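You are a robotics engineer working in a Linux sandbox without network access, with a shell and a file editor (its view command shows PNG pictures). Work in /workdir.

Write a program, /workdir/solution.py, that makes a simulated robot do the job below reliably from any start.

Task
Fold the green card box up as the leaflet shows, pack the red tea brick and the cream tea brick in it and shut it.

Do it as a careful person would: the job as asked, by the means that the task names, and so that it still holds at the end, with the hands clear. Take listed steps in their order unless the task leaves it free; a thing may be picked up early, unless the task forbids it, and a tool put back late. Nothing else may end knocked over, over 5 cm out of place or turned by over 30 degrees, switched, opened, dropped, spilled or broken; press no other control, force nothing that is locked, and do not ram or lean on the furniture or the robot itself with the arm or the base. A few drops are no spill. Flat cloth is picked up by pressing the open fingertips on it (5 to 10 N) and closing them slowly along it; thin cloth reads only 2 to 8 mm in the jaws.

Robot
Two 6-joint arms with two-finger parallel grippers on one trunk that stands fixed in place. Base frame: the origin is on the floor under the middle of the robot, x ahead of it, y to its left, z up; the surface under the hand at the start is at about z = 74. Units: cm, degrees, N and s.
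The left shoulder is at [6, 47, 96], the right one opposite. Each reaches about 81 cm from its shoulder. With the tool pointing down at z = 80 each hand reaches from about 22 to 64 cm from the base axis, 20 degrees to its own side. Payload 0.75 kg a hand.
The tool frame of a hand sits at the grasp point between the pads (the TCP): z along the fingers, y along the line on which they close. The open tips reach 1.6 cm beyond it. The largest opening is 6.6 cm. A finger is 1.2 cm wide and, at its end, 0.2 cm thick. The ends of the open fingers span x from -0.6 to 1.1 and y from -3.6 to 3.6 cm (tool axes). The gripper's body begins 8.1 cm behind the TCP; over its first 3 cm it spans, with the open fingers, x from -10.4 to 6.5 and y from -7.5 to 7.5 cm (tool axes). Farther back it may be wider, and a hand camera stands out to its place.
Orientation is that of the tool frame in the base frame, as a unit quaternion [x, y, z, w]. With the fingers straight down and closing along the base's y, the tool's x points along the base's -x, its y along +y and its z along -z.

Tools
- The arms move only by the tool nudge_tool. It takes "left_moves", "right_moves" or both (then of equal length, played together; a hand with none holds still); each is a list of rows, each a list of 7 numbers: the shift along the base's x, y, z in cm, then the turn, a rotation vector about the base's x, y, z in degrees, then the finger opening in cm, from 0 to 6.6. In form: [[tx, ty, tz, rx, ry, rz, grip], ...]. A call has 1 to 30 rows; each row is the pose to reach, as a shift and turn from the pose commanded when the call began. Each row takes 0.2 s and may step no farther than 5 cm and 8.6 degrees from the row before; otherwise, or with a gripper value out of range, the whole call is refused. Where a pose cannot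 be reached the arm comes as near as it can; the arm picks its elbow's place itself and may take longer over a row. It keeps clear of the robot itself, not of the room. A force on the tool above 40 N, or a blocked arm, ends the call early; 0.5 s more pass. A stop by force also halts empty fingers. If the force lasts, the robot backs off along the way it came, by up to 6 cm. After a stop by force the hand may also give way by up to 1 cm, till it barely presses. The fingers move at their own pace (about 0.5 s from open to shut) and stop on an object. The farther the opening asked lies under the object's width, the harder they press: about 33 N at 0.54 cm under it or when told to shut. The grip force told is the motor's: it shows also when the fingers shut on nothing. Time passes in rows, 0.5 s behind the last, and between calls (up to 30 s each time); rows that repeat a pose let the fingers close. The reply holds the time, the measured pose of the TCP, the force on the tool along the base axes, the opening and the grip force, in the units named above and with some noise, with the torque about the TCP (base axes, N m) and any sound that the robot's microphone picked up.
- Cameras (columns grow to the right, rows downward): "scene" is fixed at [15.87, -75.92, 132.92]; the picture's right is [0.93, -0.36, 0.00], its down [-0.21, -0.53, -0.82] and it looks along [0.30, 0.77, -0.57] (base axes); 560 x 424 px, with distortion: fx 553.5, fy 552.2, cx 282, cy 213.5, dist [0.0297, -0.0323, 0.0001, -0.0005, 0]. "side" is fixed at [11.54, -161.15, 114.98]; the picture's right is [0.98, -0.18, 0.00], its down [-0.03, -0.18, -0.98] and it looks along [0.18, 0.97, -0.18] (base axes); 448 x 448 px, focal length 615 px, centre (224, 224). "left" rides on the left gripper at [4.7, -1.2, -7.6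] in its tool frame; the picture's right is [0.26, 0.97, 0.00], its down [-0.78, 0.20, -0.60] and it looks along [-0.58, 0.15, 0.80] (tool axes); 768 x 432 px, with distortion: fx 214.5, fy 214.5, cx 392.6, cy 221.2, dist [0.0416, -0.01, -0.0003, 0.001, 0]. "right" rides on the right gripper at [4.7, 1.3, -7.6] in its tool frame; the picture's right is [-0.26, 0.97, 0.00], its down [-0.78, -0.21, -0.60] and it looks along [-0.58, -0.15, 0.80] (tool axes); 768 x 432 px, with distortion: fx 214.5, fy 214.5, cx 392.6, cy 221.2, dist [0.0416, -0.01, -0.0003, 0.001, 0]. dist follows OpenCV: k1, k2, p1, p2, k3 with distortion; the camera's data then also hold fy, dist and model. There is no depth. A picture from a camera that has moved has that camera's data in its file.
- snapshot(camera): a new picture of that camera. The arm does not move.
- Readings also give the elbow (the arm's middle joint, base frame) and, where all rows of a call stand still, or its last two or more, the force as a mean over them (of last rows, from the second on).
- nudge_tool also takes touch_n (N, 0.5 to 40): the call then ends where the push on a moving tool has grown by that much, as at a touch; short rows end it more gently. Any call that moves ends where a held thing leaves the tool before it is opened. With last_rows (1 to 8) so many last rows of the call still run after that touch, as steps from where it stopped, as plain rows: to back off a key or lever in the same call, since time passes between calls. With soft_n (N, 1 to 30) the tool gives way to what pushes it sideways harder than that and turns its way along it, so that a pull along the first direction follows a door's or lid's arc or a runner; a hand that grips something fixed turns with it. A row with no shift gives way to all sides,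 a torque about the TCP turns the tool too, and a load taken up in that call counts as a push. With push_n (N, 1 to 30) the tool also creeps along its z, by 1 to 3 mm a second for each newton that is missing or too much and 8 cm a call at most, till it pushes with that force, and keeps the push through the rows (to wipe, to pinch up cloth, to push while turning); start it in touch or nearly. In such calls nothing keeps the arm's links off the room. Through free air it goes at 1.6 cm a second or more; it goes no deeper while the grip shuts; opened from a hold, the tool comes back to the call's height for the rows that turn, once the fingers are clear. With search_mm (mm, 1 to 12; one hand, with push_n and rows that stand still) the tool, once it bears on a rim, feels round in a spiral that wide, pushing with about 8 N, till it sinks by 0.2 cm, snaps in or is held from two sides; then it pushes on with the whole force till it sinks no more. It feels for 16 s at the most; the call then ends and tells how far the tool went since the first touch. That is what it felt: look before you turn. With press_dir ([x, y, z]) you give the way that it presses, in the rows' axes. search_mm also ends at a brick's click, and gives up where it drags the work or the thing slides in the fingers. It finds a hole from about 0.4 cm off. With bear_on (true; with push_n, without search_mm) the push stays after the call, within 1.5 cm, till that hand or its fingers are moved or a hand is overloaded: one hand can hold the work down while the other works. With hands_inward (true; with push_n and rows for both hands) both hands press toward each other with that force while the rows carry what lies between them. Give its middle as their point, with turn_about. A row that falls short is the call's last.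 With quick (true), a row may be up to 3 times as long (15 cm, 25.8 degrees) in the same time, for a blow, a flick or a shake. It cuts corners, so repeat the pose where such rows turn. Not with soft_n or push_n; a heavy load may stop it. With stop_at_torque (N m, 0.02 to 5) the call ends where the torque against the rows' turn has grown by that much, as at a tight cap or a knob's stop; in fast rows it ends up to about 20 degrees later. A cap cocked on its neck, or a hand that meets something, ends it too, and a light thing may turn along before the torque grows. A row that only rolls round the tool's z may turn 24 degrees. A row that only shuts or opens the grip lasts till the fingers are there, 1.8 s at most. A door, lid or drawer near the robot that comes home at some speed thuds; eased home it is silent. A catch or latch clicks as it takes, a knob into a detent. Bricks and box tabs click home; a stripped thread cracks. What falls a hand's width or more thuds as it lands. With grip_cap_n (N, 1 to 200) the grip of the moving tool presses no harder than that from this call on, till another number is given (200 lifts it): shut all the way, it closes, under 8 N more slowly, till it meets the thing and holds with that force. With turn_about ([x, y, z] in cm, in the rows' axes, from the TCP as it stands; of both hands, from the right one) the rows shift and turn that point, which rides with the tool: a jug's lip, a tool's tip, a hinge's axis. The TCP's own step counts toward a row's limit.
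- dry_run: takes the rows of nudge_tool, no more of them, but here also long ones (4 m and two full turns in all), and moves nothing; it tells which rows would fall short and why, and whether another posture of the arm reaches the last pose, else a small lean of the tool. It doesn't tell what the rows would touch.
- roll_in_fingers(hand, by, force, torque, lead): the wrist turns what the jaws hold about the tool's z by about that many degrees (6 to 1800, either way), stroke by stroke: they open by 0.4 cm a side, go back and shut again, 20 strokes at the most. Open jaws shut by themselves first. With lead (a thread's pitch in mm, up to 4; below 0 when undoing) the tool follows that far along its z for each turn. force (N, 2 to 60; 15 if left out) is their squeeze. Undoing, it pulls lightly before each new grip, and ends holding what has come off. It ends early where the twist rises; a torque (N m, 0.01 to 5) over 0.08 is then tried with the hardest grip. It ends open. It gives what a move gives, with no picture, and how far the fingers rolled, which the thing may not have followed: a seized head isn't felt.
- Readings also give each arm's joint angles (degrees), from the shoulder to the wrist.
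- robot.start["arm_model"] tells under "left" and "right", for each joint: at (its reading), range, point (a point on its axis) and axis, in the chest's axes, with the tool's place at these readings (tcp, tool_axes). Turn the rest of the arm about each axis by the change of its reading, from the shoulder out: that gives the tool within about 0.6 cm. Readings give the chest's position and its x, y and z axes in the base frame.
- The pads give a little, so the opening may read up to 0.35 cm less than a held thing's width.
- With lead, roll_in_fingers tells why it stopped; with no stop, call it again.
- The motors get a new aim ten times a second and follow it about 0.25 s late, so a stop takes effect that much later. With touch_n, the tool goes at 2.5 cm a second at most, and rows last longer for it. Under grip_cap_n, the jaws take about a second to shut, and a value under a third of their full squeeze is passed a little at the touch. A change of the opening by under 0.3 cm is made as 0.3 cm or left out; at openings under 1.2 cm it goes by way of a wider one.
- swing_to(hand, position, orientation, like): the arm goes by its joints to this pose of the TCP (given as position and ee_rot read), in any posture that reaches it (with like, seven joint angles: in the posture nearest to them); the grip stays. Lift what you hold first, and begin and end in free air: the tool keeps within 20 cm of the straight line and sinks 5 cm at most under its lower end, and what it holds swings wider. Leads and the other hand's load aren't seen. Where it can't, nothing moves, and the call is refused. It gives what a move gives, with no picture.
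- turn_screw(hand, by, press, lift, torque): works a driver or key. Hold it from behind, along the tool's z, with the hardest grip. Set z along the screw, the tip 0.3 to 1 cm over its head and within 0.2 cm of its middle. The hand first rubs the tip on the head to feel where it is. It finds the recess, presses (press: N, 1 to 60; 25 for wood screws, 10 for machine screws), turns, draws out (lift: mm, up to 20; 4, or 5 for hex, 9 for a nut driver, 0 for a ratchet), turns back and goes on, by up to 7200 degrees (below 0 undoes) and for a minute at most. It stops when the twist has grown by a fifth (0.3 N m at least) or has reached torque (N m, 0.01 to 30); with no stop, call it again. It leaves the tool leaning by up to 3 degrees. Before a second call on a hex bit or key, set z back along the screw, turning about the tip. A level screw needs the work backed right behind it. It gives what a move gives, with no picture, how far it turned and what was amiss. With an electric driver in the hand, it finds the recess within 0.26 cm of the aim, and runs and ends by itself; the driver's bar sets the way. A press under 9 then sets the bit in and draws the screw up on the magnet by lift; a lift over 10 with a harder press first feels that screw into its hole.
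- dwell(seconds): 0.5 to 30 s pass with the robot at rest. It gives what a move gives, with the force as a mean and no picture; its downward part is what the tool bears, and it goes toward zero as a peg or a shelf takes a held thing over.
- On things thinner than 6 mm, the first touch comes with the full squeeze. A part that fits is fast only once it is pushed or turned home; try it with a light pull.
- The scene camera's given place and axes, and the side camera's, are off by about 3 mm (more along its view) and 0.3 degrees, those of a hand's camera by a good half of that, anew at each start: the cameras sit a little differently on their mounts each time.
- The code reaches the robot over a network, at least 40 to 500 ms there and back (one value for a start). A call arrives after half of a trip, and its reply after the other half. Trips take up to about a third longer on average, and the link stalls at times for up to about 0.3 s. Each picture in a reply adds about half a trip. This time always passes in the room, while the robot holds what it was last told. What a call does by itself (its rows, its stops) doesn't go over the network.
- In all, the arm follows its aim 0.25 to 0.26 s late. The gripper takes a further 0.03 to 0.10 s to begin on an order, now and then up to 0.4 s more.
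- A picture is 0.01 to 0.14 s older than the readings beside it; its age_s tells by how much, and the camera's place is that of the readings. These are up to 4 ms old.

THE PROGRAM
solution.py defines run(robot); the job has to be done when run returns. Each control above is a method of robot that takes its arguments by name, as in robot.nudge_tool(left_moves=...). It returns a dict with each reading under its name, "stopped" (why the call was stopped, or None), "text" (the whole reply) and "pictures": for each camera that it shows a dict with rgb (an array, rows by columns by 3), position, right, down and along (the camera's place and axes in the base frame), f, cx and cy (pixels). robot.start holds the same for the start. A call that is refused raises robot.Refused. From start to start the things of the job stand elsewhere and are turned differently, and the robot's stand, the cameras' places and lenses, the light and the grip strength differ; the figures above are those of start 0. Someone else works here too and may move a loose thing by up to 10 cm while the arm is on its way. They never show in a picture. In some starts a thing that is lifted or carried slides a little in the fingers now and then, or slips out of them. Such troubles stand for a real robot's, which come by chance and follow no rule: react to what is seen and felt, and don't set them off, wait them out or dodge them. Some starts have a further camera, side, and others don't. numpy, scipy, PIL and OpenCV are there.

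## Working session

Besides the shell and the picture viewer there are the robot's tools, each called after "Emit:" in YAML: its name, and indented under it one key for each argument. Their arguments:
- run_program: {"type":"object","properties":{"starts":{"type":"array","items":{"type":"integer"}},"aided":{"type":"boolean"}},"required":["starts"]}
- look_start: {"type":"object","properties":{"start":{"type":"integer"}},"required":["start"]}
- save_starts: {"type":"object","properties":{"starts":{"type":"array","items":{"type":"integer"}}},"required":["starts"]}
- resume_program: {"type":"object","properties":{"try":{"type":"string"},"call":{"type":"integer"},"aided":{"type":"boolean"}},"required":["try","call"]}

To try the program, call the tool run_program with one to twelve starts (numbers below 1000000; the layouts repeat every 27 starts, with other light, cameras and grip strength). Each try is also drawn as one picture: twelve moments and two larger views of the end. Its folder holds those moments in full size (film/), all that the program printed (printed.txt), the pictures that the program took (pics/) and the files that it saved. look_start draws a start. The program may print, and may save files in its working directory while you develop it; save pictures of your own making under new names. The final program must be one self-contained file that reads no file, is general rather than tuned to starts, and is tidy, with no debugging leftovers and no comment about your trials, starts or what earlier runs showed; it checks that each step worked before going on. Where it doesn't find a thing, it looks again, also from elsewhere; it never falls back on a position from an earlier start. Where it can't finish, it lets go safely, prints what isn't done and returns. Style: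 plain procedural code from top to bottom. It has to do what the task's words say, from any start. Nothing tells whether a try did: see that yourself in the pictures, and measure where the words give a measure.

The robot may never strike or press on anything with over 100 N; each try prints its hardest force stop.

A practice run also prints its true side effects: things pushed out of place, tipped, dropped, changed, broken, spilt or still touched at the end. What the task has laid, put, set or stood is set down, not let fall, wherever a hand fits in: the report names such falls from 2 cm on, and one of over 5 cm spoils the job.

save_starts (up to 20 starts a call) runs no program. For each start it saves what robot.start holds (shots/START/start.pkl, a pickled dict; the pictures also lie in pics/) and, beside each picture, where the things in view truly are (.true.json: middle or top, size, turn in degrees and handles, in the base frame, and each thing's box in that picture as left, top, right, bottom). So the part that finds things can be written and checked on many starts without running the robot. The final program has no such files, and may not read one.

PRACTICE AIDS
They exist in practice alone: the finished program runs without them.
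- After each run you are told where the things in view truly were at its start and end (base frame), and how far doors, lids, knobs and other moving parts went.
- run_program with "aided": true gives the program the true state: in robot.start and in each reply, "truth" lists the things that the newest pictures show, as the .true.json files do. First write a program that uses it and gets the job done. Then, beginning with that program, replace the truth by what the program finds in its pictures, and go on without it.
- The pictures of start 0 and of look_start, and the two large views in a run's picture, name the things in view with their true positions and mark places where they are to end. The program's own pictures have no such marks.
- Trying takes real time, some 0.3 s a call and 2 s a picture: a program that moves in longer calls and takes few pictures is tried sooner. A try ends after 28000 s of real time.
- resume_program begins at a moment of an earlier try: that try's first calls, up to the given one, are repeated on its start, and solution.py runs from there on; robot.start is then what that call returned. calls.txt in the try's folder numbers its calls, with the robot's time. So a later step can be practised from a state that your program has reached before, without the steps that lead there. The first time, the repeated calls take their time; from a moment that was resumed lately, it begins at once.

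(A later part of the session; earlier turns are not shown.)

Emit:
resume_program:
  try: "runs/012_start20"
  call: 23
  aided: true

```text
start 20: the program ran to its end; ended at 108 s after 41 calls; force stops 0; side effects: none; picture: runs/018_start20/film.png
truly, at the start (base frame, cm): green card box middle [40.9, 8.6, 74.1], turned 14.0 degrees; tea brick middle [40.4, -22.4, 74.8], turned -54.0 degrees; green card box inside top [40.9, 8.8, 74.3], turned 14.0 degrees; tea brick middle [54.5, -25.3, 74.8], turned -113.0 degrees; green card box inner wall middle [44.2, -4.7, 74.1], turned to 0.0 degrees (shut 90.0, open 0.0); green card box left side middle [31.5, 6.4, 74.1], turned to 0.0 degrees (shut 90.0, open 0.0); green card box left front ear middle [33.7, -2.5, 74.1], turned to -0.0 degrees (shut 90.0, open 0.0); green card box wall top middle [43.6, -2.4, 74.1], turned to -0.0 degrees (shut 90.0, open 0.0); green card box left back ear middle [29.4, 15.0, 74.1], turned to 0.0 degrees (shut 90.0, open 0.0); green card box front wall middle [43.1, -0.1, 74.1], turned to -0.0 degrees (shut 90.0, open 0.0); green card box back wall middle [38.8, 17.4, 74.1], turned to -0.0 degrees (shut 90.0, open 0.0); green card box left lid wing middle [28.3, 23.8, 74.1], turned to 0.0 degrees (shut 90.0, open 0.0); green card box right front ear middle [52.5, 2.1, 74.1], turned to -0.0 degrees (shut 90.0, open 0.0); green card box lid middle [36.8, 25.6, 74.1], turned to 0.0 degrees (shut 90.0, open 0.0); green card box right side middle [50.4, 10.9, 74.1], turned to 0.0 degrees (shut 90.0, open 0.0); green card box right back ear middle [48.3, 19.6, 74.1], turned to 0.0 degrees (shut 90.0, open 0.0)
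truly, at the end (base frame, cm): green card box middle [40.7, 8.2, 74.2], turned 13.0 degrees; tea brick middle [40.4, -22.4, 74.8], turned -54.0 degrees; green card box inside top [40.7, 8.4, 74.3], turned 13.0 degrees; tea brick middle [54.5, -25.3, 74.8], turned -113.0 degrees; green card box left side middle [31.3, 6.0, 74.3], turned to 4.5 degrees (shut 90.0, open 0.0); green card box left back ear middle [29.3, 14.7, 74.3], turned to 0.0 degrees (shut 90.0, open 0.0); green card box left front ear middle [33.3, -2.9, 74.3], turned to 0.0 degrees (shut 90.0, open 0.0); green card box front wall middle [42.7, -0.6, 74.2], turned to 0.0 degrees (shut 90.0, open 0.0); green card box back wall middle [38.7, 16.9, 74.2], turned to -0.0 degrees (shut 90.0, open 0.0); green card box wall top middle [43.3, -2.9, 74.2], turned to -0.0 degrees (shut 90.0, open 0.0); green card box inner wall middle [43.8, -5.2, 74.2], turned to -0.0 degrees (shut 90.0, open 0.0); green card box left lid wing middle [28.3, 23.5, 74.2], turned to 0.0 degrees (shut 90.0, open 0.0); green card box right side middle [50.2, 10.4, 74.2], turned to 0.0 degrees (shut 90.0, open 0.0); green card box lid middle [36.8, 25.2, 74.1], turned to 0.0 degrees (shut 90.0, open 0.0); green card box right back ear middle [48.2, 19.0, 74.2], turned to 0.0 degrees (shut 90.0, open 0.0); green card box right front ear middle [52.2, 1.5, 74.2], turned to 0.0 degrees (shut 90.0, open 0.0)
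truly, parts that move: green card box inner wall turns from 90 (shut) to 0 (open) degrees: 0 at the start, 0 to 0 on the way, -0 at the end; green card box left side turns from 90 (shut) to 0 (open) degrees: 0 at the start, 0 to 21.3 on the way, 4.5 at the end; green card box left front ear turns from 90 (shut) to 0 (open) degrees: -0 at the start, -0 to -0 on the way, 0 at the end; green card box wall top turns from 90 (shut) to 0 (open) degrees: -0 at the start, -0 to -0 on the way, -0 at the end; green card box left back ear turns from 90 (shut) to 0 (open) degrees: 0 at the start, 0 to 0 on the way, 0 at the end; green card box front wall turns from 90 (shut) to 0 (open) degrees: -0 at the start, -0 to -0 on the way, 0 at the end; green card box back wall turns from 90 (shut) to 0 (open) degrees: -0 at the start, -0 to -0 on the way, -0 at the end; green card box left lid wing turns from 90 (shut) to 0 (open) degrees: 0 at the start, 0 to 0 on the way, 0 at the end
#23 seen l tcp [ 0.37 -9.14  2.78] miss [0.01 0.12 0.1 ] rot [-0.1  0.1  0.2] F [-4. -2.  1.] g 6.59 0.0 
#33  TRUE (40.78,8.58,-76.5) s-=5 
#35  TRUE (40.78,8.56,-76.7) s-=9 
#37  TRUE (40.78,8.56,-76.7) s-=11 
#39  TRUE (40.78,8.56,-76.7) s-=12 
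trial 10 13 1.5 0 0.25 slipped at 16 [(5.5, 9.9), (5.46, 8.5), (5.42, 8.5), (5.42, 7.8), (5.38, 9.7)]
#43 away TRUE (40.36,8.44,-76.9)  
trial 10 13 0.6 0 0.25 slipped at 25 [(4.52, 8.0), (4.49, 7.6), (4.49, 9.7), (4.49, 9.2), (4.45, 9.0), (4.45, 8.1), (4.45, 7.7), (4.41, 8.2), (4.41, 9.4)]
#64 away TRUE (40.74,8.20,-77.1) s-=4
```

```bash
cd /workdir && ls -la . src dev runs && cat src/10_base.py src/20_arm.py
```

```text
.:
total 12332
drwxr-xr-x  8 agent agent    4096 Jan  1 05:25 .
drwxr-xr-x 22 root  root     4096 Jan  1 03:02 ..
-rw-r--r--  1 agent agent     870 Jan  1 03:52 an1.py
drwxr-xr-x  3 agent agent    4096 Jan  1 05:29 dev
-rw-r--r--  1 agent agent 3184086 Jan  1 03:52 m0.png
-rw-r--r--  1 agent agent 3242092 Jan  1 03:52 m1.png
-rw-r--r--  1 agent agent 3158775 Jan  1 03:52 m2.png
drwxr-xr-x  2 agent agent    4096 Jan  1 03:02 pics
drwxr-xr-x 19 agent agent    4096 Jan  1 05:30 runs
drwxr-xr-x 29 agent agent    4096 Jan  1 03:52 shots
-rw-r--r--  1 agent agent    3384 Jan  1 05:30 solution.py
drwxr-xr-x  2 agent agent    4096 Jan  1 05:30 src
drwxr-xr-x  3 agent agent    4096 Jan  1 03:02 start0
-rw-r--r--  1 agent agent 1551186 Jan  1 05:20 v.png
-rw-r--r--  1 agent agent 1437081 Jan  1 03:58 v2.png

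dev:
total 5256
drwxr-xr-x 3 agent agent    4096 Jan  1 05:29 .
drwxr-xr-x 8 agent agent    4096 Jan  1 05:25 ..
drwxr-xr-x 2 agent agent    4096 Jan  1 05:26 __pycache__
-rw-r--r-- 1 agent agent 2812628 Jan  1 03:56 blank.npy
-rw-r--r-- 1 agent agent 1244931 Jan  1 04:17 cal_11_15.pkl
-rw-r--r-- 1 agent agent 1230586 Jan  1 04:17 cal_11_22.pkl
-rw-r--r-- 1 agent agent    2048 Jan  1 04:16 calib1.py
-rw-r--r-- 1 agent agent    1137 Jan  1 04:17 calib2.py
-rw-r--r-- 1 agent agent    2369 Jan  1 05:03 calib3.py
-rw-r--r-- 1 agent agent     909 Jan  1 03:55 cam.py
-rw-r--r-- 1 agent agent    1749 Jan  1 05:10 fric.py
-rw-r--r-- 1 agent agent    2925 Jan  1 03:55 geom.py
-rw-r--r-- 1 agent agent    3039 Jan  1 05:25 h.py
-rw-r--r-- 1 agent agent    5206 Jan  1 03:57 lib.py
-rw-r--r-- 1 agent agent     823 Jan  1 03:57 maps.py
-rw-r--r-- 1 agent agent    1749 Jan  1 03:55 poses.pkl
-rw-r--r-- 1 agent agent    1990 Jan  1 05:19 rec.py
-rw-r--r-- 1 agent agent    1249 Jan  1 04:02 show.py
-rw-r--r-- 1 agent agent     133 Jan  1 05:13 sub.py
-rw-r--r-- 1 agent agent     732 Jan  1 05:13 t1.py
-rw-r--r-- 1 agent agent     836 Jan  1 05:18 t2.py
-rw-r--r-- 1 agent agent     860 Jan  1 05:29 t3.py
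-rw-r--r-- 1 agent agent    6667 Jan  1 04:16 vis.py

runs:
total 76
drwxr-xr-x 19 agent agent 4096 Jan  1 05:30 .
drwxr-xr-x  8 agent agent 4096 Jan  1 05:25 ..
drwxr-xr-x  4 agent agent 4096 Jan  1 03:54 003_start0
drwxr-xr-x  4 agent agent 4096 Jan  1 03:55 004_start0
drwxr-xr-x  4 agent agent 4096 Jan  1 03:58 005_start0
drwxr-xr-x  4 agent agent 4096 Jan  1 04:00 006_start15
drwxr-xr-x  4 agent agent 4096 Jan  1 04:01 007_start22
drwxr-xr-x  4 agent agent 4096 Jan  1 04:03 008_start22
drwxr-xr-x  4 agent agent 4096 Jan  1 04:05 009_start22
drwxr-xr-x  4 agent agent 4096 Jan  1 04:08 010_start22
drwxr-xr-x  4 agent agent 4096 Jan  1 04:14 011_start15
drwxr-xr-x  4 agent agent 4096 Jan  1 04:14 011_start22
drwxr-xr-x  4 agent agent 4096 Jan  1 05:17 012_start20
drwxr-xr-x  4 agent agent 4096 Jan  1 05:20 013_start20
drwxr-xr-x  4 agent agent 4096 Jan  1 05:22 014_start20
drwxr-xr-x  4 agent agent 4096 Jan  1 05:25 015_start20
drwxr-xr-x  4 agent agent 4096 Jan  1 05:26 016_start20
drwxr-xr-x  4 agent agent 4096 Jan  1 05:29 017_start20
drwxr-xr-x  4 agent agent 4096 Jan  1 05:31 018_start20

src:
total 44
drwxr-xr-x 2 agent agent 4096 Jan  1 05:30 .
drwxr-xr-x 8 agent agent 4096 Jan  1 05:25 ..
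-rw-r--r-- 1 agent agent 1758 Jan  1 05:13 10_base.py
-rw-r--r-- 1 agent agent 8165 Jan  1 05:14 20_arm.py
-rw-r--r-- 1 agent agent 4267 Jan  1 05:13 30_box.py
-rw-r--r-- 1 agent agent 9772 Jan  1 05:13 40_see.py
-rw-r--r-- 1 agent agent 1529 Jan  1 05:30 50_moves.py
"""Folds the green card box as the leaflet shows, packs the two tea bricks and shuts it.

Lengths are in cm, angles in degrees, forces in N.  Places on the box are given as (u, v, h):
u toward its front wall, v along that wall, h above the table.
"""
import cv2
import numpy as np
from scipy.spatial.transform import Rotation

TABLE = 74.0
HANDS = ('left', 'right')
EX, EY, EZ = np.eye(3)
RAD = np.pi / 180

# What is known: box pose and crease angles, each arm's joint offsets, each camera's mounting error.
BOX = slice(0, 17)
OFFSET = {'left': slice(17, 23), 'right': slice(23, 29)}
MOUNT = {name: slice(29 + 6 * k, 35 + 6 * k) for k, name in enumerate(('left', 'right', 'scene', 'side'))}
X = np.zeros(53)
COV = np.zeros((53, 53))
NOW = {}
ARM = {hand: {} for hand in HANDS}


class GiveUp(Exception):
    """A step that could not be done."""


# ---------------------------------------------------------------- geometry

def unit(v):
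    return np.asarray(v, float) / np.linalg.norm(v)


def turn(vector):
    return cv2.Rodrigues(np.asarray(vector, float) * RAD)[0]


def turn_of(M):
    return Rotation.from_matrix(M).as_rotvec() / RAD


def wrap(angle):
    return (angle + 180) % 360 - 180


def heading(angle):
    return np.array([np.cos(angle * RAD), np.sin(angle * RAD), 0.0])


def axes(along, jaws):
    """Tool axes with the fingers along one direction, closing as near as can be along the other."""
    z = unit(along)
    y = unit(jaws - z * (jaws @ z))
    return np.column_stack([np.cross(y, z), y, z])


def leaning(azimuth, tilt, roll=0):
    """Fingers tilted from straight down toward an azimuth; at roll 0 the camera is on the low side."""
    return turn(EZ * azimuth) @ turn(-EY * tilt) @ np.diag([-1.0, 1, -1]) @ turn(EZ * roll)


# ---------------------------------------------------------------- the arms

UPPER_ARM, FOREARM, HAND, ELBOW_SET = 30.59, 30.0, 20.0, 11.31
STIFFNESS = np.array([43, 265, 227, 10, 37, 10.4]) * RAD   # N m a degree
FRICTION = np.array([0.17, 0.75, 0.48, 0.08, 0.08, 0.25])  # degrees that a joint trails its command
JOINT_LOW = np.array([-170, -95, 20, -150, 12, -168])
JOINT_HIGH = np.array([170, 64, 160, 150, 120, 168])
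WRIST_TO_TOOL = np.array([[0, 0, 1.0], [0, 1, 0], [-1, 0, 0]])


def joints(hand, p, M):
    """Joint angles for a tool pose; beyond reach they are those of the stretched arm."""
    w = p - HAND * M[:, 2] - ARM[hand]['shoulder']
    out, far = np.hypot(w[0], w[1]), min(np.linalg.norm(w), UPPER_ARM + FOREARM - 1e-3)
    waist = np.arctan2(w[1], w[0]) / RAD
    rise = np.arctan2(w[2], out) + np.arccos((UPPER_ARM ** 2 + far ** 2 - FOREARM ** 2) / (2 * UPPER_ARM * far))
    pitch = np.arctan2(w[2] - UPPER_ARM * np.sin(rise), out - UPPER_ARM * np.cos(rise)) / RAD
    shoulder = 90 - rise / RAD - ELBOW_SET
    N = (turn(EZ * waist) @ turn(-EY * pitch)).T @ M @ WRIST_TO_TOOL.T
    wrist = np.array([np.arctan2(N[1, 0], -N[2, 0]), np.arccos(np.clip(N[0, 0], -1, 1)), np.arctan2(N[0, 1], N[0, 2])])
    return np.r_[waist, shoulder, 90 - pitch - shoulder, wrist / RAD]


def chain(hand, q):
    """Tool pose, and each joint's axis and a point on it."""
    shoulder = ARM[hand]['shoulder']
    A = turn(EZ * q[0])
    elbow = shoulder + UPPER_ARM * (A @ turn(EY * (q[1] + ELBOW_SET)))[:, 2]
    B = A @ turn(EY * (q[1] + q[2] - 90)) @ turn(EX * q[3])
    wrist = elbow + FOREARM * B[:, 0]
    M = B @ turn(EY * q[4]) @ turn(EX * q[5]) @ WRIST_TO_TOOL
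    return (wrist + HAND * M[:, 2], M, np.array([EZ, A[:, 1], A[:, 1], B[:, 0], B[:, 1], M[:, 2]]),
            np.array([shoulder, shoulder, elbow, wrist, wrist, wrist]))


def margin(hand, p, M):
    """Degrees left to the nearest joint limit."""
    q = joints(hand, p, M)
    return min((q - JOINT_LOW).min(), (JOINT_HIGH - q).min())


def give(hand, q, force):
    """How far the joints yield when the pushing spot of the tool pushes with a force."""
    p, M, axis, point = chain(hand, q)
    return np.cross(axis, p + M @ ARM[hand]['spot'] - point) @ force / 100 / STIFFNESS


def sag(hand, q):
    _, M, _, point = chain(hand, q)
    out = (point[[2, 3]] - point[0]) @ heading(q[0])
    hand_out = out[1] + 10 * M[:, 2] @ heading(q[0])
    return np.array([0, 0.018 * out[0] + 0.015 * hand_out, 0.018 * (hand_out - out[0]), 0, 0, 0])


def read_joints(hand):
    reply = NOW['reply']
    return joints(hand, np.array(reply[hand + '_position']), Rotation.from_quat(reply[hand + '_ee_rot']).as_matrix())


def tool(hand):
    """Where the tool truly is."""
    return chain(hand, read_joints(hand) + X[OFFSET[hand]])[:2]


def opening(hand):
    return NOW['reply'][hand + '_grip_width']


def forget_command(hand):
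    """Takes up the pose where the arm stands as the one aimed at."""
    q = read_joints(hand)
    ARM[hand].update(aim=q, slack=np.zeros(6), trim=np.zeros(6), push=np.zeros(3),
                     command=chain(hand, q - sag(hand, q))[:2])


def command_for(hand, q, push, steer=True):
    """The pose to command so that the arm, with its sag and friction, comes to q and pushes as asked."""
    arm = ARM[hand]
    load = give(hand, q, push)
    if steer:
        step = q - arm['aim'] + load - give(hand, q, arm['push'])
        arm['slack'] = np.clip(arm['slack'] + step / 0.06, -1, 1)
    arm['aim'], arm['push'] = q, push
    return chain(hand, q + load + arm['trim'] + FRICTION * arm['slack'] - sag(hand, q))[:2]


def send(commands, **options):
    """Plays lists of (place, axes, opening), one for each hand that moves."""
    count = len(next(iter(commands.values())))
    for first in range(0, count, 30):
        moves = {}
        for hand, poses in commands.items():
            p0, M0 = ARM[hand]['command']
            moves[hand + '_moves'] = [[float(value) for value in (*(p - p0), *turn_of(M @ M0.T), np.clip(grip, 0, 6.6))]
                                      for p, M, grip in poses[first:first + 30]]
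        reply = NOW['reply'] = NOW['robot'].nudge_tool(**moves, **options)
        for hand, poses in commands.items():
            p, M, ARM[hand]['grip'] = poses[first:first + 30][-1]
            ARM[hand]['command'] = p, M
            if reply['stopped'] or 'out of reach' in reply['text']:
                forget_command(hand)
        if reply['stopped']:
            return False
    return True


def between(a, b, pace, spin):
    """Evenly spaced (place, axes, opening) from just after a up to b."""
    rotation = turn_of(b[1] @ a[1].T)
    count = int(np.ceil(max(np.linalg.norm(b[0] - a[0]) / pace, np.linalg.norm(rotation) / spin, 1)))
    return [(a[0] + (b[0] - a[0]) * f, turn(rotation * f) @ a[1], a[2] + (b[2] - a[2]) * f)
            for f in np.arange(1, count + 1) / count]


def aimed(hand):
    """The true pose and the opening that were last aimed at."""
    return (*chain(hand, ARM[hand]['aim'] + X[OFFSET[hand]])[:2], ARM[hand]['grip'])


def run_joints(hand, path, push=None, rest=1, **options):
    """Runs along a list of (true joint angles, opening) while the push goes over to the new one."""
    arm = ARM[hand]
    old, new = arm['push'], arm['push'] if push is None else np.asarray(push, float)
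    poses = [(*arm['command'], arm['grip'])]
    for k, (q, grip) in enumerate(path):
        force = old + (new - old) * (k + 1) / len(path)
        poses += between(poses[-1], (*command_for(hand, q - X[OFFSET[hand]], force), grip), 4.8, 8.4)
    return send({hand: poses[1:] + poses[-1:] * rest}, **options)


def follow(hand, way, pace=1.5, spin=5.0, **options):
    """Runs in straight lines through true (place, axes, opening); None keeps the one before."""
    poses = [aimed(hand)]
    for stop in way:
        stop = [old if new is None else new for old, new in zip(poses[-1], stop)]
        poses += between(poses[-1], stop, pace, spin)
    return run_joints(hand, [(joints(hand, p, M), grip) for p, M, grip in poses[1:]], **options)


def go(hand, p=None, M=None, grip=None, **options):
    return follow(hand, [(p, M, grip)], **options)


def shift(hand, by, **options):
    return go(hand, aimed(hand)[0] + by, **options)


def learn(hand, free=None, limit=2.5):
    """Notes by how much the arm misses its aim, except along a direction in which it is held back."""
    arm = ARM[hand]
    p, M = chain(hand, arm['aim'])[:2]
    miss = p - np.array(NOW['reply'][hand + '_position'])
    if free is not None:
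        held = free * (miss @ free)
        arm['aim'], miss = joints(hand, p - held, M), miss - held
    error = wrap(arm['aim'] - read_joints(hand))
    arm['trim'] = np.clip(arm['trim'] + error, -limit, limit)
    arm['slack'] = np.clip(arm['slack'] + np.sign(error) * np.maximum(np.abs(error) - 0.04, 0) / 0.05, -1, 1)
    return np.linalg.norm(miss)


def settle(hand, within=0.1, tries=4, free=None):
    """Corrects the command until the tool stands where it was aimed."""
    for _ in range(tries):
        miss = aimed(hand)[0] - tool(hand)[0]
        if np.linalg.norm(miss - (0 if free is None else free * (miss @ free))) < within:
            break
        learn(hand, free)
        go(hand)


def swing(hand, p, M, grip=None):
    """Goes by the joints, which is for free air."""
    start, goal = ARM[hand]['aim'] + X[OFFSET[hand]], joints(hand, p, M)
    count = int(np.ceil((np.abs(goal - start) / [3, 3, 4, 7, 7, 8]).max() + 1e-6))
    grip = ARM[hand]['grip'] if grip is None else grip
    return run_joints(hand, [(start + (goal - start) * f, grip) for f in np.arange(1, count + 1) / count])


def begin(robot):
    start = robot.start
    NOW.update(robot=robot, reply=start)
    for hand in HANDS:
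        ARM[hand].update(shoulder=np.array(start['chest position']) + start['arm_model'][hand]['point'][1], grip=6.6,
                         spot=np.zeros(3))
        forget_command(hand)
    X[:] = 0
    COV[:] = np.diag(np.r_[np.ones(17), [0.7, 0.6, 0.7, 1.5, 1.0, 1.8] * 2,
                           ([0.17] * 3 + [0.18] * 3) * 2, ([0.4] * 3 + [0.3] * 3) * 2] ** 2)
```

```bash
cd /workdir && cat src/30_box.py src/40_see.py src/50_moves.py
```

```text
# ---------------------------------------------------------------- the box

CARD = 0.27


def both_sides(half):
    return half + [(u, -v) for u, v in reversed(half)]


# name: panel it hangs on, a point of its crease, the crease's axis, its outline on the flat blank
PANELS = {
    'base': (None, None, None, both_sides([(-6.9, 7.68), (6.92, 7.68)])),
    'front': ('base', (6.92, 0), (0, -1), both_sides([(6.92, 7.7), (11.02, 7.7)])),
    'top': ('front', (11.02, 0), (0, -1), both_sides([(11.02, 7.7), (11.3, 7.7), (11.3, 7.35), (11.7, 7.35)])),
    'inner': ('top', (11.7, 0), (0, -1),
              both_sides([(11.7, 7.35), (15.75, 7.1), (15.75, 5.9), (16.05, 5.8), (16.05, 2.6), (15.75, 2.5)])),
    'back': ('base', (-6.9, 0), (0, 1), both_sides([(-11.01, 7.65), (-6.9, 7.65)])),
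    'lid': ('back', (-11.01, 0), (0, 1), both_sides([(-23.8, 7.25), (-11.01, 7.25)])),
    'flap': ('lid', (-23.8, 0), (0, 1), both_sides([(-27.0, 5.55), (-23.8, 6.7)]))}
SIGN = {'+': 1, '-': -1}
for mark, sign in SIGN.items():
    for name, parent, crease, axis, outline in (
            ('side', 'base', (0, 7.65), (sign, 0), [(-6.57, 7.65), (-6.57, 11.8), (6.57, 11.8), (6.57, 7.65)]),
            ('front ear', 'side' + mark, (6.57, 7.65), (0, -1),
             [(6.57, 8.0), (6.57, 11.6), (10.2, 11.6), (12.05, 10.55), (12.05, 8.0)]),
            ('back ear', 'side' + mark, (-6.57, 7.65), (0, 1),
             [(-11.32, 7.95), (-11.32, 10.55), (-9.3, 11.6), (-6.57, 11.6), (-6.57, 7.95)]),
            ('wing', 'lid', (-11.01, 7.2), (sign, 0),
             [(-23.0, 7.2), (-21.75, 10.55), (-15.1, 10.55), (-13.8, 9.9), (-12.7, 9.1), (-11.9, 8.27), (-11.45, 7.2)])):
        PANELS[name + mark] = (parent, (crease[0], sign * crease[1]), axis, [(u, sign * v) for u, v in outline][::sign])
NAMES = list(PANELS)
ANGLE = {name: 2 + k for k, name in enumerate(NAMES) if k}
SLOTS = [[(6.27, sign * 2.4), (6.67, sign * 2.4), (6.67, sign * 6.0), (6.27, sign * 6.0)][::sign] for sign in (1, -1)]


def panel_frames(state):
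    """For each panel the turn and shift that take (u, v, 0) of the flat blank to its place."""
    turns, shifts = [turn(EZ * state[2])], [np.array([state[0], state[1], TABLE + CARD / 2])]
    for name in NAMES[1:]:
        parent, crease, axis, _ = PANELS[name]
        k, crease = NAMES.index(parent), np.array([*crease, 0.0])
        fold = turn(np.array([*axis, 0.0]) * state[ANGLE[name]])
        shifts.append(shifts[k] + turns[k] @ (crease - fold @ crease))
        turns.append(turns[k] @ fold)
    return np.array(turns), np.array(shifts)


def at(u, v, h):
    """A place given from the middle of the box's base."""
    return np.array([X[0], X[1], TABLE]) + toward(u, v, h)


def toward(u, v, h):
    return turn(EZ * X[2]) @ np.array([u, v, h], float)


def inside(outline, points):
    a = np.array(outline)
    b = np.roll(a, -1, 0)
    x, y = points[:, :1], points[:, 1:2]
    rise = np.where(b[:, 1] == a[:, 1], 1e-9, b[:, 1] - a[:, 1])
    crossed = ((a[:, 1] > y) != (b[:, 1] > y)) & (x < a[:, 0] + (y - a[:, 1]) * (b[:, 0] - a[:, 0]) / rise)
    return crossed.sum(1) % 2 == 1


def cut_edges(step=0.4):
    """Points along the cut edges: panel, (u, v) and the direction out of the card."""
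    rows = []
    for k, name in enumerate(NAMES):
        joined = [PANELS[other][3] for other in NAMES if PANELS[other][0] == name or PANELS[name][0] == other]
        for outline in [PANELS[name][3]] + (SLOTS if k == 0 else []):
            for a, b in zip(np.array(outline), np.roll(outline, -1, 0)):
                length = np.linalg.norm(b - a)
                out = np.array([a[1] - b[1], b[0] - a[0]]) / length
                for f in (np.arange(int(length / step)) + 0.5) / max(int(length / step), 1):
                    point = a + (b - a) * f
                    if not any(inside(other, (point + 0.08 * out)[None])[0] for other in joined):
                        rows.append([k, *point, *out])
    rows = np.array(rows)
    return rows[:, 0].astype(int), rows[:, 1:3], rows[:, 3:]


def hangs_on(name, other):
    return name is not None and (name == other or hangs_on(PANELS[name][0], other))


EDGE_PANEL, EDGE_POINT, EDGE_OUT = cut_edges()
MOVED_BY = np.array([[hangs_on(name, other) for other in NAMES[1:]] for name in NAMES])


# ---------------------------------------------------------------- seeing

def take(name):
    picture = NOW['robot'].snapshot(camera=name)['pictures'][name]
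    return make_view(name, picture)


def make_view(name, picture):
    """A picture with its camera's data and with the arms' readings."""
    left, _, right = np.linalg.svd(np.column_stack([picture['right'], picture['down'], picture['along']]))
    smooth = cv2.GaussianBlur(picture['rgb'].astype('f4'), (0, 0), 0.7)
    green = (smooth[..., 1] - 0.5 * (smooth[..., 0] + smooth[..., 2])) / (smooth[..., 1] + 12)
    view = dict(name=name, rgb=picture['rgb'], green=green, place=np.array(picture['position'], float), axes=left @ right,
                focal=np.array([picture['f'], picture.get('fy', picture['f'])]), middle=np.array([picture['cx'], picture['cy']]),
                dist=picture.get('dist', np.zeros(5)), joints={hand: read_joints(hand) for hand in HANDS})
    view['hidden'] = robot_mask(view)
    return view


def camera_pose(view, state):
    """The camera's true place and axes, and how it moves with each unknown (turn in rad, shift at the origin)."""
    name, place, M = view['name'], view['place'], view['axes']
    moves = np.zeros((6, len(state)))
    if name in HANDS:
        p0, M0 = chain(name, view['joints'][name])[:2]
        p1, M1, axis, point = chain(name, view['joints'][name] + state[OFFSET[name]])
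        place, M = p1 + M1 @ M0.T @ (place - p0), M1 @ M0.T @ M
        moves[:, OFFSET[name]] = np.vstack([axis.T, np.cross(point, axis).T]) * RAD
    mount = state[MOUNT[name]]
    moves[:, MOUNT[name]] = np.block([[np.zeros((3, 3)), M * RAD], [M, np.cross(place, M.T).T * RAD]])
    if len(state) > len(X):
        moves[:, len(X):] = moves[:, MOUNT[name]]
        mount = mount + state[len(X):]
    return place + M @ mount[:3], M @ turn(mount[3:]), moves


def project(view, camera, points):
    d = (points - camera[0]) @ camera[1]
    x, y = d[..., 0] / np.maximum(d[..., 2], 1e-3), d[..., 1] / np.maximum(d[..., 2], 1e-3)
    k1, k2, p1, p2, k3 = view['dist']
    r2 = np.minimum(x * x + y * y, 4.6)
    bulge = 1 + k1 * r2 + k2 * r2 ** 2 + k3 * r2 ** 3
    return view['middle'] + view['focal'] * np.stack([x * bulge + 2 * p1 * x * y + p2 * (r2 + 2 * x * x),
                                                      y * bulge + p1 * (r2 + 2 * y * y) + 2 * p2 * x * y], -1)


def block(xs, ys, zs):
    return [(x, y, z) for x in xs for y in ys for z in zs]


def hand_hulls(grip):
    """Corners of convex pieces that hold the fingers and the gripper's body, in tool axes."""
    hulls = []
    for side in (1, -1):
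        cuts = [block(xs, side * (grip / 2 + np.array(ys)), [z]) for z, xs, ys in (
            (1.5, (-0.15, 1.05), (-0.08, 0.15)), (-4.0, (-1.3, 2.3), (0.15, 2.2)),
            (-5.2, (-1.5, 3.05), (0.15, 2.6)), (-8.3, (-1.6, 3.05), (0.2, 2.7)))]
        hulls += [cuts[0] + cuts[1], cuts[1] + cuts[2] + cuts[3]]
    hulls += [block((-3.0, 3.0), (-7.5, 7.5), (-8.1, -11.0)), block((-3.0, 3.0), (-4.0, 4.0), (-11.0, -20.0)),
              block((-10.4, -3.0), (-2.5, 2.5), (-8.6, -14.5)), block((3.0, 6.5), (-2.8, 2.8), (-7.4, -12.0))]
    return [np.array(hull) for hull in hulls]


def robot_mask(view):
    """Where the robot's own parts may be in the picture."""
    camera, hulls = camera_pose(view, X), []
    for hand in HANDS:
        p, M, _, point = chain(hand, view['joints'][hand] + X[OFFSET[hand]])
        pieces = [p + hull @ M.T for hull in hand_hulls(opening(hand))]
        cube = np.array(block(*[(-3.0, 3.0)] * 3))
        links = [np.vstack([a + cube, b + cube]) for a, b in (point[1:3], point[2:4])]
        hulls += pieces[:4] if hand == view['name'] else pieces + links
    mask = np.zeros(view['green'].shape, 'u1')
    for hull in hulls:
        i, j = np.triu_indices(len(hull), 1)
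        f = np.linspace(0, 1, 7)[:, None, None]
        points = (hull[i] * (1 - f) + hull[j] * f).reshape(-1, 3)
        points = points[(points - camera[0]) @ camera[1][:, 2] > 0.3]
        if len(points) > 2:
            cv2.fillConvexPoly(mask, cv2.convexHull(np.clip(project(view, camera, points), -3000, 3000).astype('i4')), 1)
    return cv2.dilate(mask, np.ones((9, 9), 'u1'))


def edges_in_view(view, state):
    """The cut edges that the camera sees: their panel, pixel, outward normal and its change with each unknown."""
    camera = camera_pose(view, state)
    turns, shifts = panel_frames(state)
    eye = np.einsum('kji,kj->ki', turns, camera[0] - shifts)
    face = np.sign(eye[:, 2]) * CARD / 2
    own = turns[EDGE_PANEL]
    points = np.einsum('nij,nj->ni', own, np.column_stack([EDGE_POINT, face[EDGE_PANEL]])) + shifts[EDGE_PANEL]
    out = np.einsum('nij,nj->ni', own[:, :, :2], EDGE_OUT)
    pixels = project(view, camera, points)
    slope = (project(view, camera, points[:, None] + 0.01 * np.eye(3)) - pixels[:, None]) / 0.01
    normal = np.einsum('ni,nij->nj', np.cross(own[:, :, 2], out), slope)[:, ::-1] * [-1, 1]
    normal /= np.linalg.norm(normal, axis=1, keepdims=True) + 1e-9
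    width = np.einsum('ni,nij,nj->n', out, slope, normal)
    normal *= np.sign(width)[:, None]
    seen = ((points - camera[0]) @ camera[1][:, 2] > 1.5) & (np.abs(width) > 0.9)
    seen &= (pixels > 3).all(1) & (pixels < np.array(view['green'].shape[::-1]) - 4).all(1)
    seen[seen] = view['hidden'][pixels[seen, 1].astype(int), pixels[seen, 0].astype(int)] == 0
    for k, name in enumerate(NAMES):
        local = (points - shifts[k]) @ turns[k]
        near, far = eye[k, 2] - face[k], local[:, 2] - face[k]
        behind = np.flatnonzero(seen & (EDGE_PANEL != k) & (far * near < -0.02 * abs(near)))
        if len(behind):
            crossing = eye[k, :2] + (local[behind, :2] - eye[k, :2]) * (near / (near - far[behind]))[:, None]
            seen[behind[inside(PANELS[name][3], crossing)]] = False
    moves = -camera[2]
    moves[3:5, :2] = np.eye(2)
    moves[:, 2] = np.r_[EZ, np.cross(shifts[0], EZ)] * RAD
    for k, name in enumerate(NAMES[1:], 1):
        axis = turns[k] @ [*PANELS[name][2], 0]
        moves[:, 2 + k] = np.r_[axis, np.cross(shifts[k] + turns[k] @ [*PANELS[name][1], 0], axis)] * RAD
    pull = np.einsum('nij,nj->ni', slope[seen], normal[seen])
    change = np.hstack([np.cross(points[seen], pull), pull]) @ moves
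    change[:, 3:17] *= MOVED_BY[EDGE_PANEL[seen]]
    return EDGE_PANEL[seen], pixels[seen], normal[seen], change


def find_edges(view, pixels, normal, reach):
    """How far along each normal the green ends, and whether it does so within reach."""
    step = 0.5 if reach.max() < 12 else 1.0
    k = round(1.5 / step)
    along = np.arange(-reach.max() - 2.5, reach.max() + 2.6, step)
    line = (pixels[:, None] + along[None, :, None] * normal[:, None]).astype('f4')
    green = cv2.remap(view['green'], line[..., 0], line[..., 1], cv2.INTER_LINEAR, borderMode=cv2.BORDER_REPLICATE)
    hidden = cv2.remap(view['hidden'], line[..., 0], line[..., 1], cv2.INTER_NEAREST, borderValue=1) > 0
    fall, along = green[:, :-2 * k] - green[:, 2 * k:], along[k:-k]
    fall[hidden[:, :-2 * k] | hidden[:, 2 * k:]] = 0
    peak = (fall >= np.roll(fall, 1, 1)) & (fall > np.roll(fall, -1, 1)) & (fall > 0.05) & (green[:, :-2 * k] > 0.075)
    score = np.where(peak & (np.abs(along) <= reach[:, None]), np.minimum(fall, 0.125), 0)
    score *= np.exp(-0.7 * (along / reach[:, None]) ** 2)
    best, rows = np.clip(score.argmax(1), 1, len(along) - 2), np.arange(len(pixels))
    a, b, c = fall[rows, best - 1], fall[rows, best], fall[rows, best + 1]
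    return along[best] + step * np.clip(0.5 * (a - c) / np.minimum(a - 2 * b + c, -1e-6), -0.5, 0.5), score[rows, best] > 0


def fit(view, guess):
    """Fits the model's edges to one picture. Gives the state, its covariance, and the edges met and seen."""
    prior = np.r_[X, np.zeros(6)]
    cov = np.diag(np.r_[np.zeros(len(X)), [0.03] * 3, [0.08] * 3] ** 2)
    cov[:len(X), :len(X)] = COV
    weight = np.linalg.inv(cov)
    state, info = np.r_[guess, np.zeros(6)], weight
    for share in (1, 0.7, 0.5, 0.3, 0.15, 0.07, 0, 0):
        panel, pixels, normal, change = edges_in_view(view, state)
        if len(panel) < 10:
            return X, COV, np.zeros(len(NAMES)), np.ones(len(NAMES))
        reach = np.clip(2.2 * share * np.sqrt(((change @ cov) * change).sum(1)), 3, 50)
        offset, found = find_edges(view, pixels, normal, reach)
        step, spread = np.zeros(len(state)), np.maximum(reach / 4, 0.6)
        for _ in range(4):
            trust = found / (1 + ((offset - change @ step) / spread) ** 2) ** 2 / (2 * spread) ** 2
            info = change.T @ (trust[:, None] * change) + weight
            step = np.linalg.solve(info, change.T @ (trust * offset) - weight @ (state - prior))
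        state = state + step
    met = found & (np.abs(offset - change @ step) < 1.2)
    return (state[:len(X)], np.linalg.inv(info)[:len(X), :len(X)],
            np.bincount(panel[met], minlength=len(NAMES)), np.bincount(panel, minlength=len(NAMES)))


def update(view, tries=6):
    """Improves what is known by a picture, if the model fits it."""
    chance, spread, best = np.random.default_rng(0), np.linalg.cholesky(COV), None
    for k in range(tries):
        result = fit(view, X + (spread @ chance.normal(size=len(X)) if k else 0))
        if best is None or result[2].sum() > best[2].sum():
            best = result
        if best[2].sum() > 0.75 * best[3].sum():
            break
    good = best[2].sum() > max(0.45 * best[3].sum(), 15)
    if good:
        X[:], COV[:] = best[0], (best[1] + best[1].T) / 2
    NOW['fit'] = best[2], best[3]
    return good


def doubt(index, by):
    """Allows for a change in part of the state."""
    index = np.arange(len(X))[index]
    COV[index, index] += np.square(by)


# ---------------------------------------------------------------- simple moves

TIP = np.array([0.35, 0.0, 1.55])  # the fingers' ends in tool axes, when shut
EYE = np.array([4.7, 0.0, -7.6])
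SIGHT = np.array([-0.58, 0.0, 0.81])
SAFE = TABLE + 14


def tip_of(side, grip):
    """The end of one finger's inner face, in tool axes."""
    return TIP + EY * side * grip / 2


def own_way(hand, p):
    """The azimuth from a hand's shoulder to a place."""
    d = p - ARM[hand]['shoulder']
    return np.arctan2(d[1], d[0]) / RAD


def rise(hand, height=SAFE):
    """Draws the hand up, and back toward its shoulder as far as its reach asks."""
    p, M, _ = aimed(hand)
    if p[2] < height:
        goal = np.array([p[0], p[1], height])
        while joints(hand, goal, M)[2] < JOINT_LOW[2]:
            goal = goal - heading(own_way(hand, goal)) * 0.5
        go(hand, goal, push=(0, 0, 0), pace=2.5)


def park(hand):
    rise(hand)
    side = 1 if hand == 'left' else -1
    p = np.array([30, 30 * side, TABLE + 24])
    swing(hand, p, leaning(own_way(hand, p), 0), 6.6)


def look_at(hand, target, distance, skew=0, roll=0, tilt=0):
    """Brings a hand's camera over a place, leaning as far as its reach asks, and takes a picture."""
    while tilt < 60:
        M = leaning(own_way(hand, target) + skew, tilt, roll)
        p = target - M @ (EYE + SIGHT * distance)
        p[2] = max(p[2], TABLE + 8)
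        if margin(hand, p, M) > 3:
            break
        tilt += 3
    swing(hand, p, M, 6.6)
    return take(hand)
```

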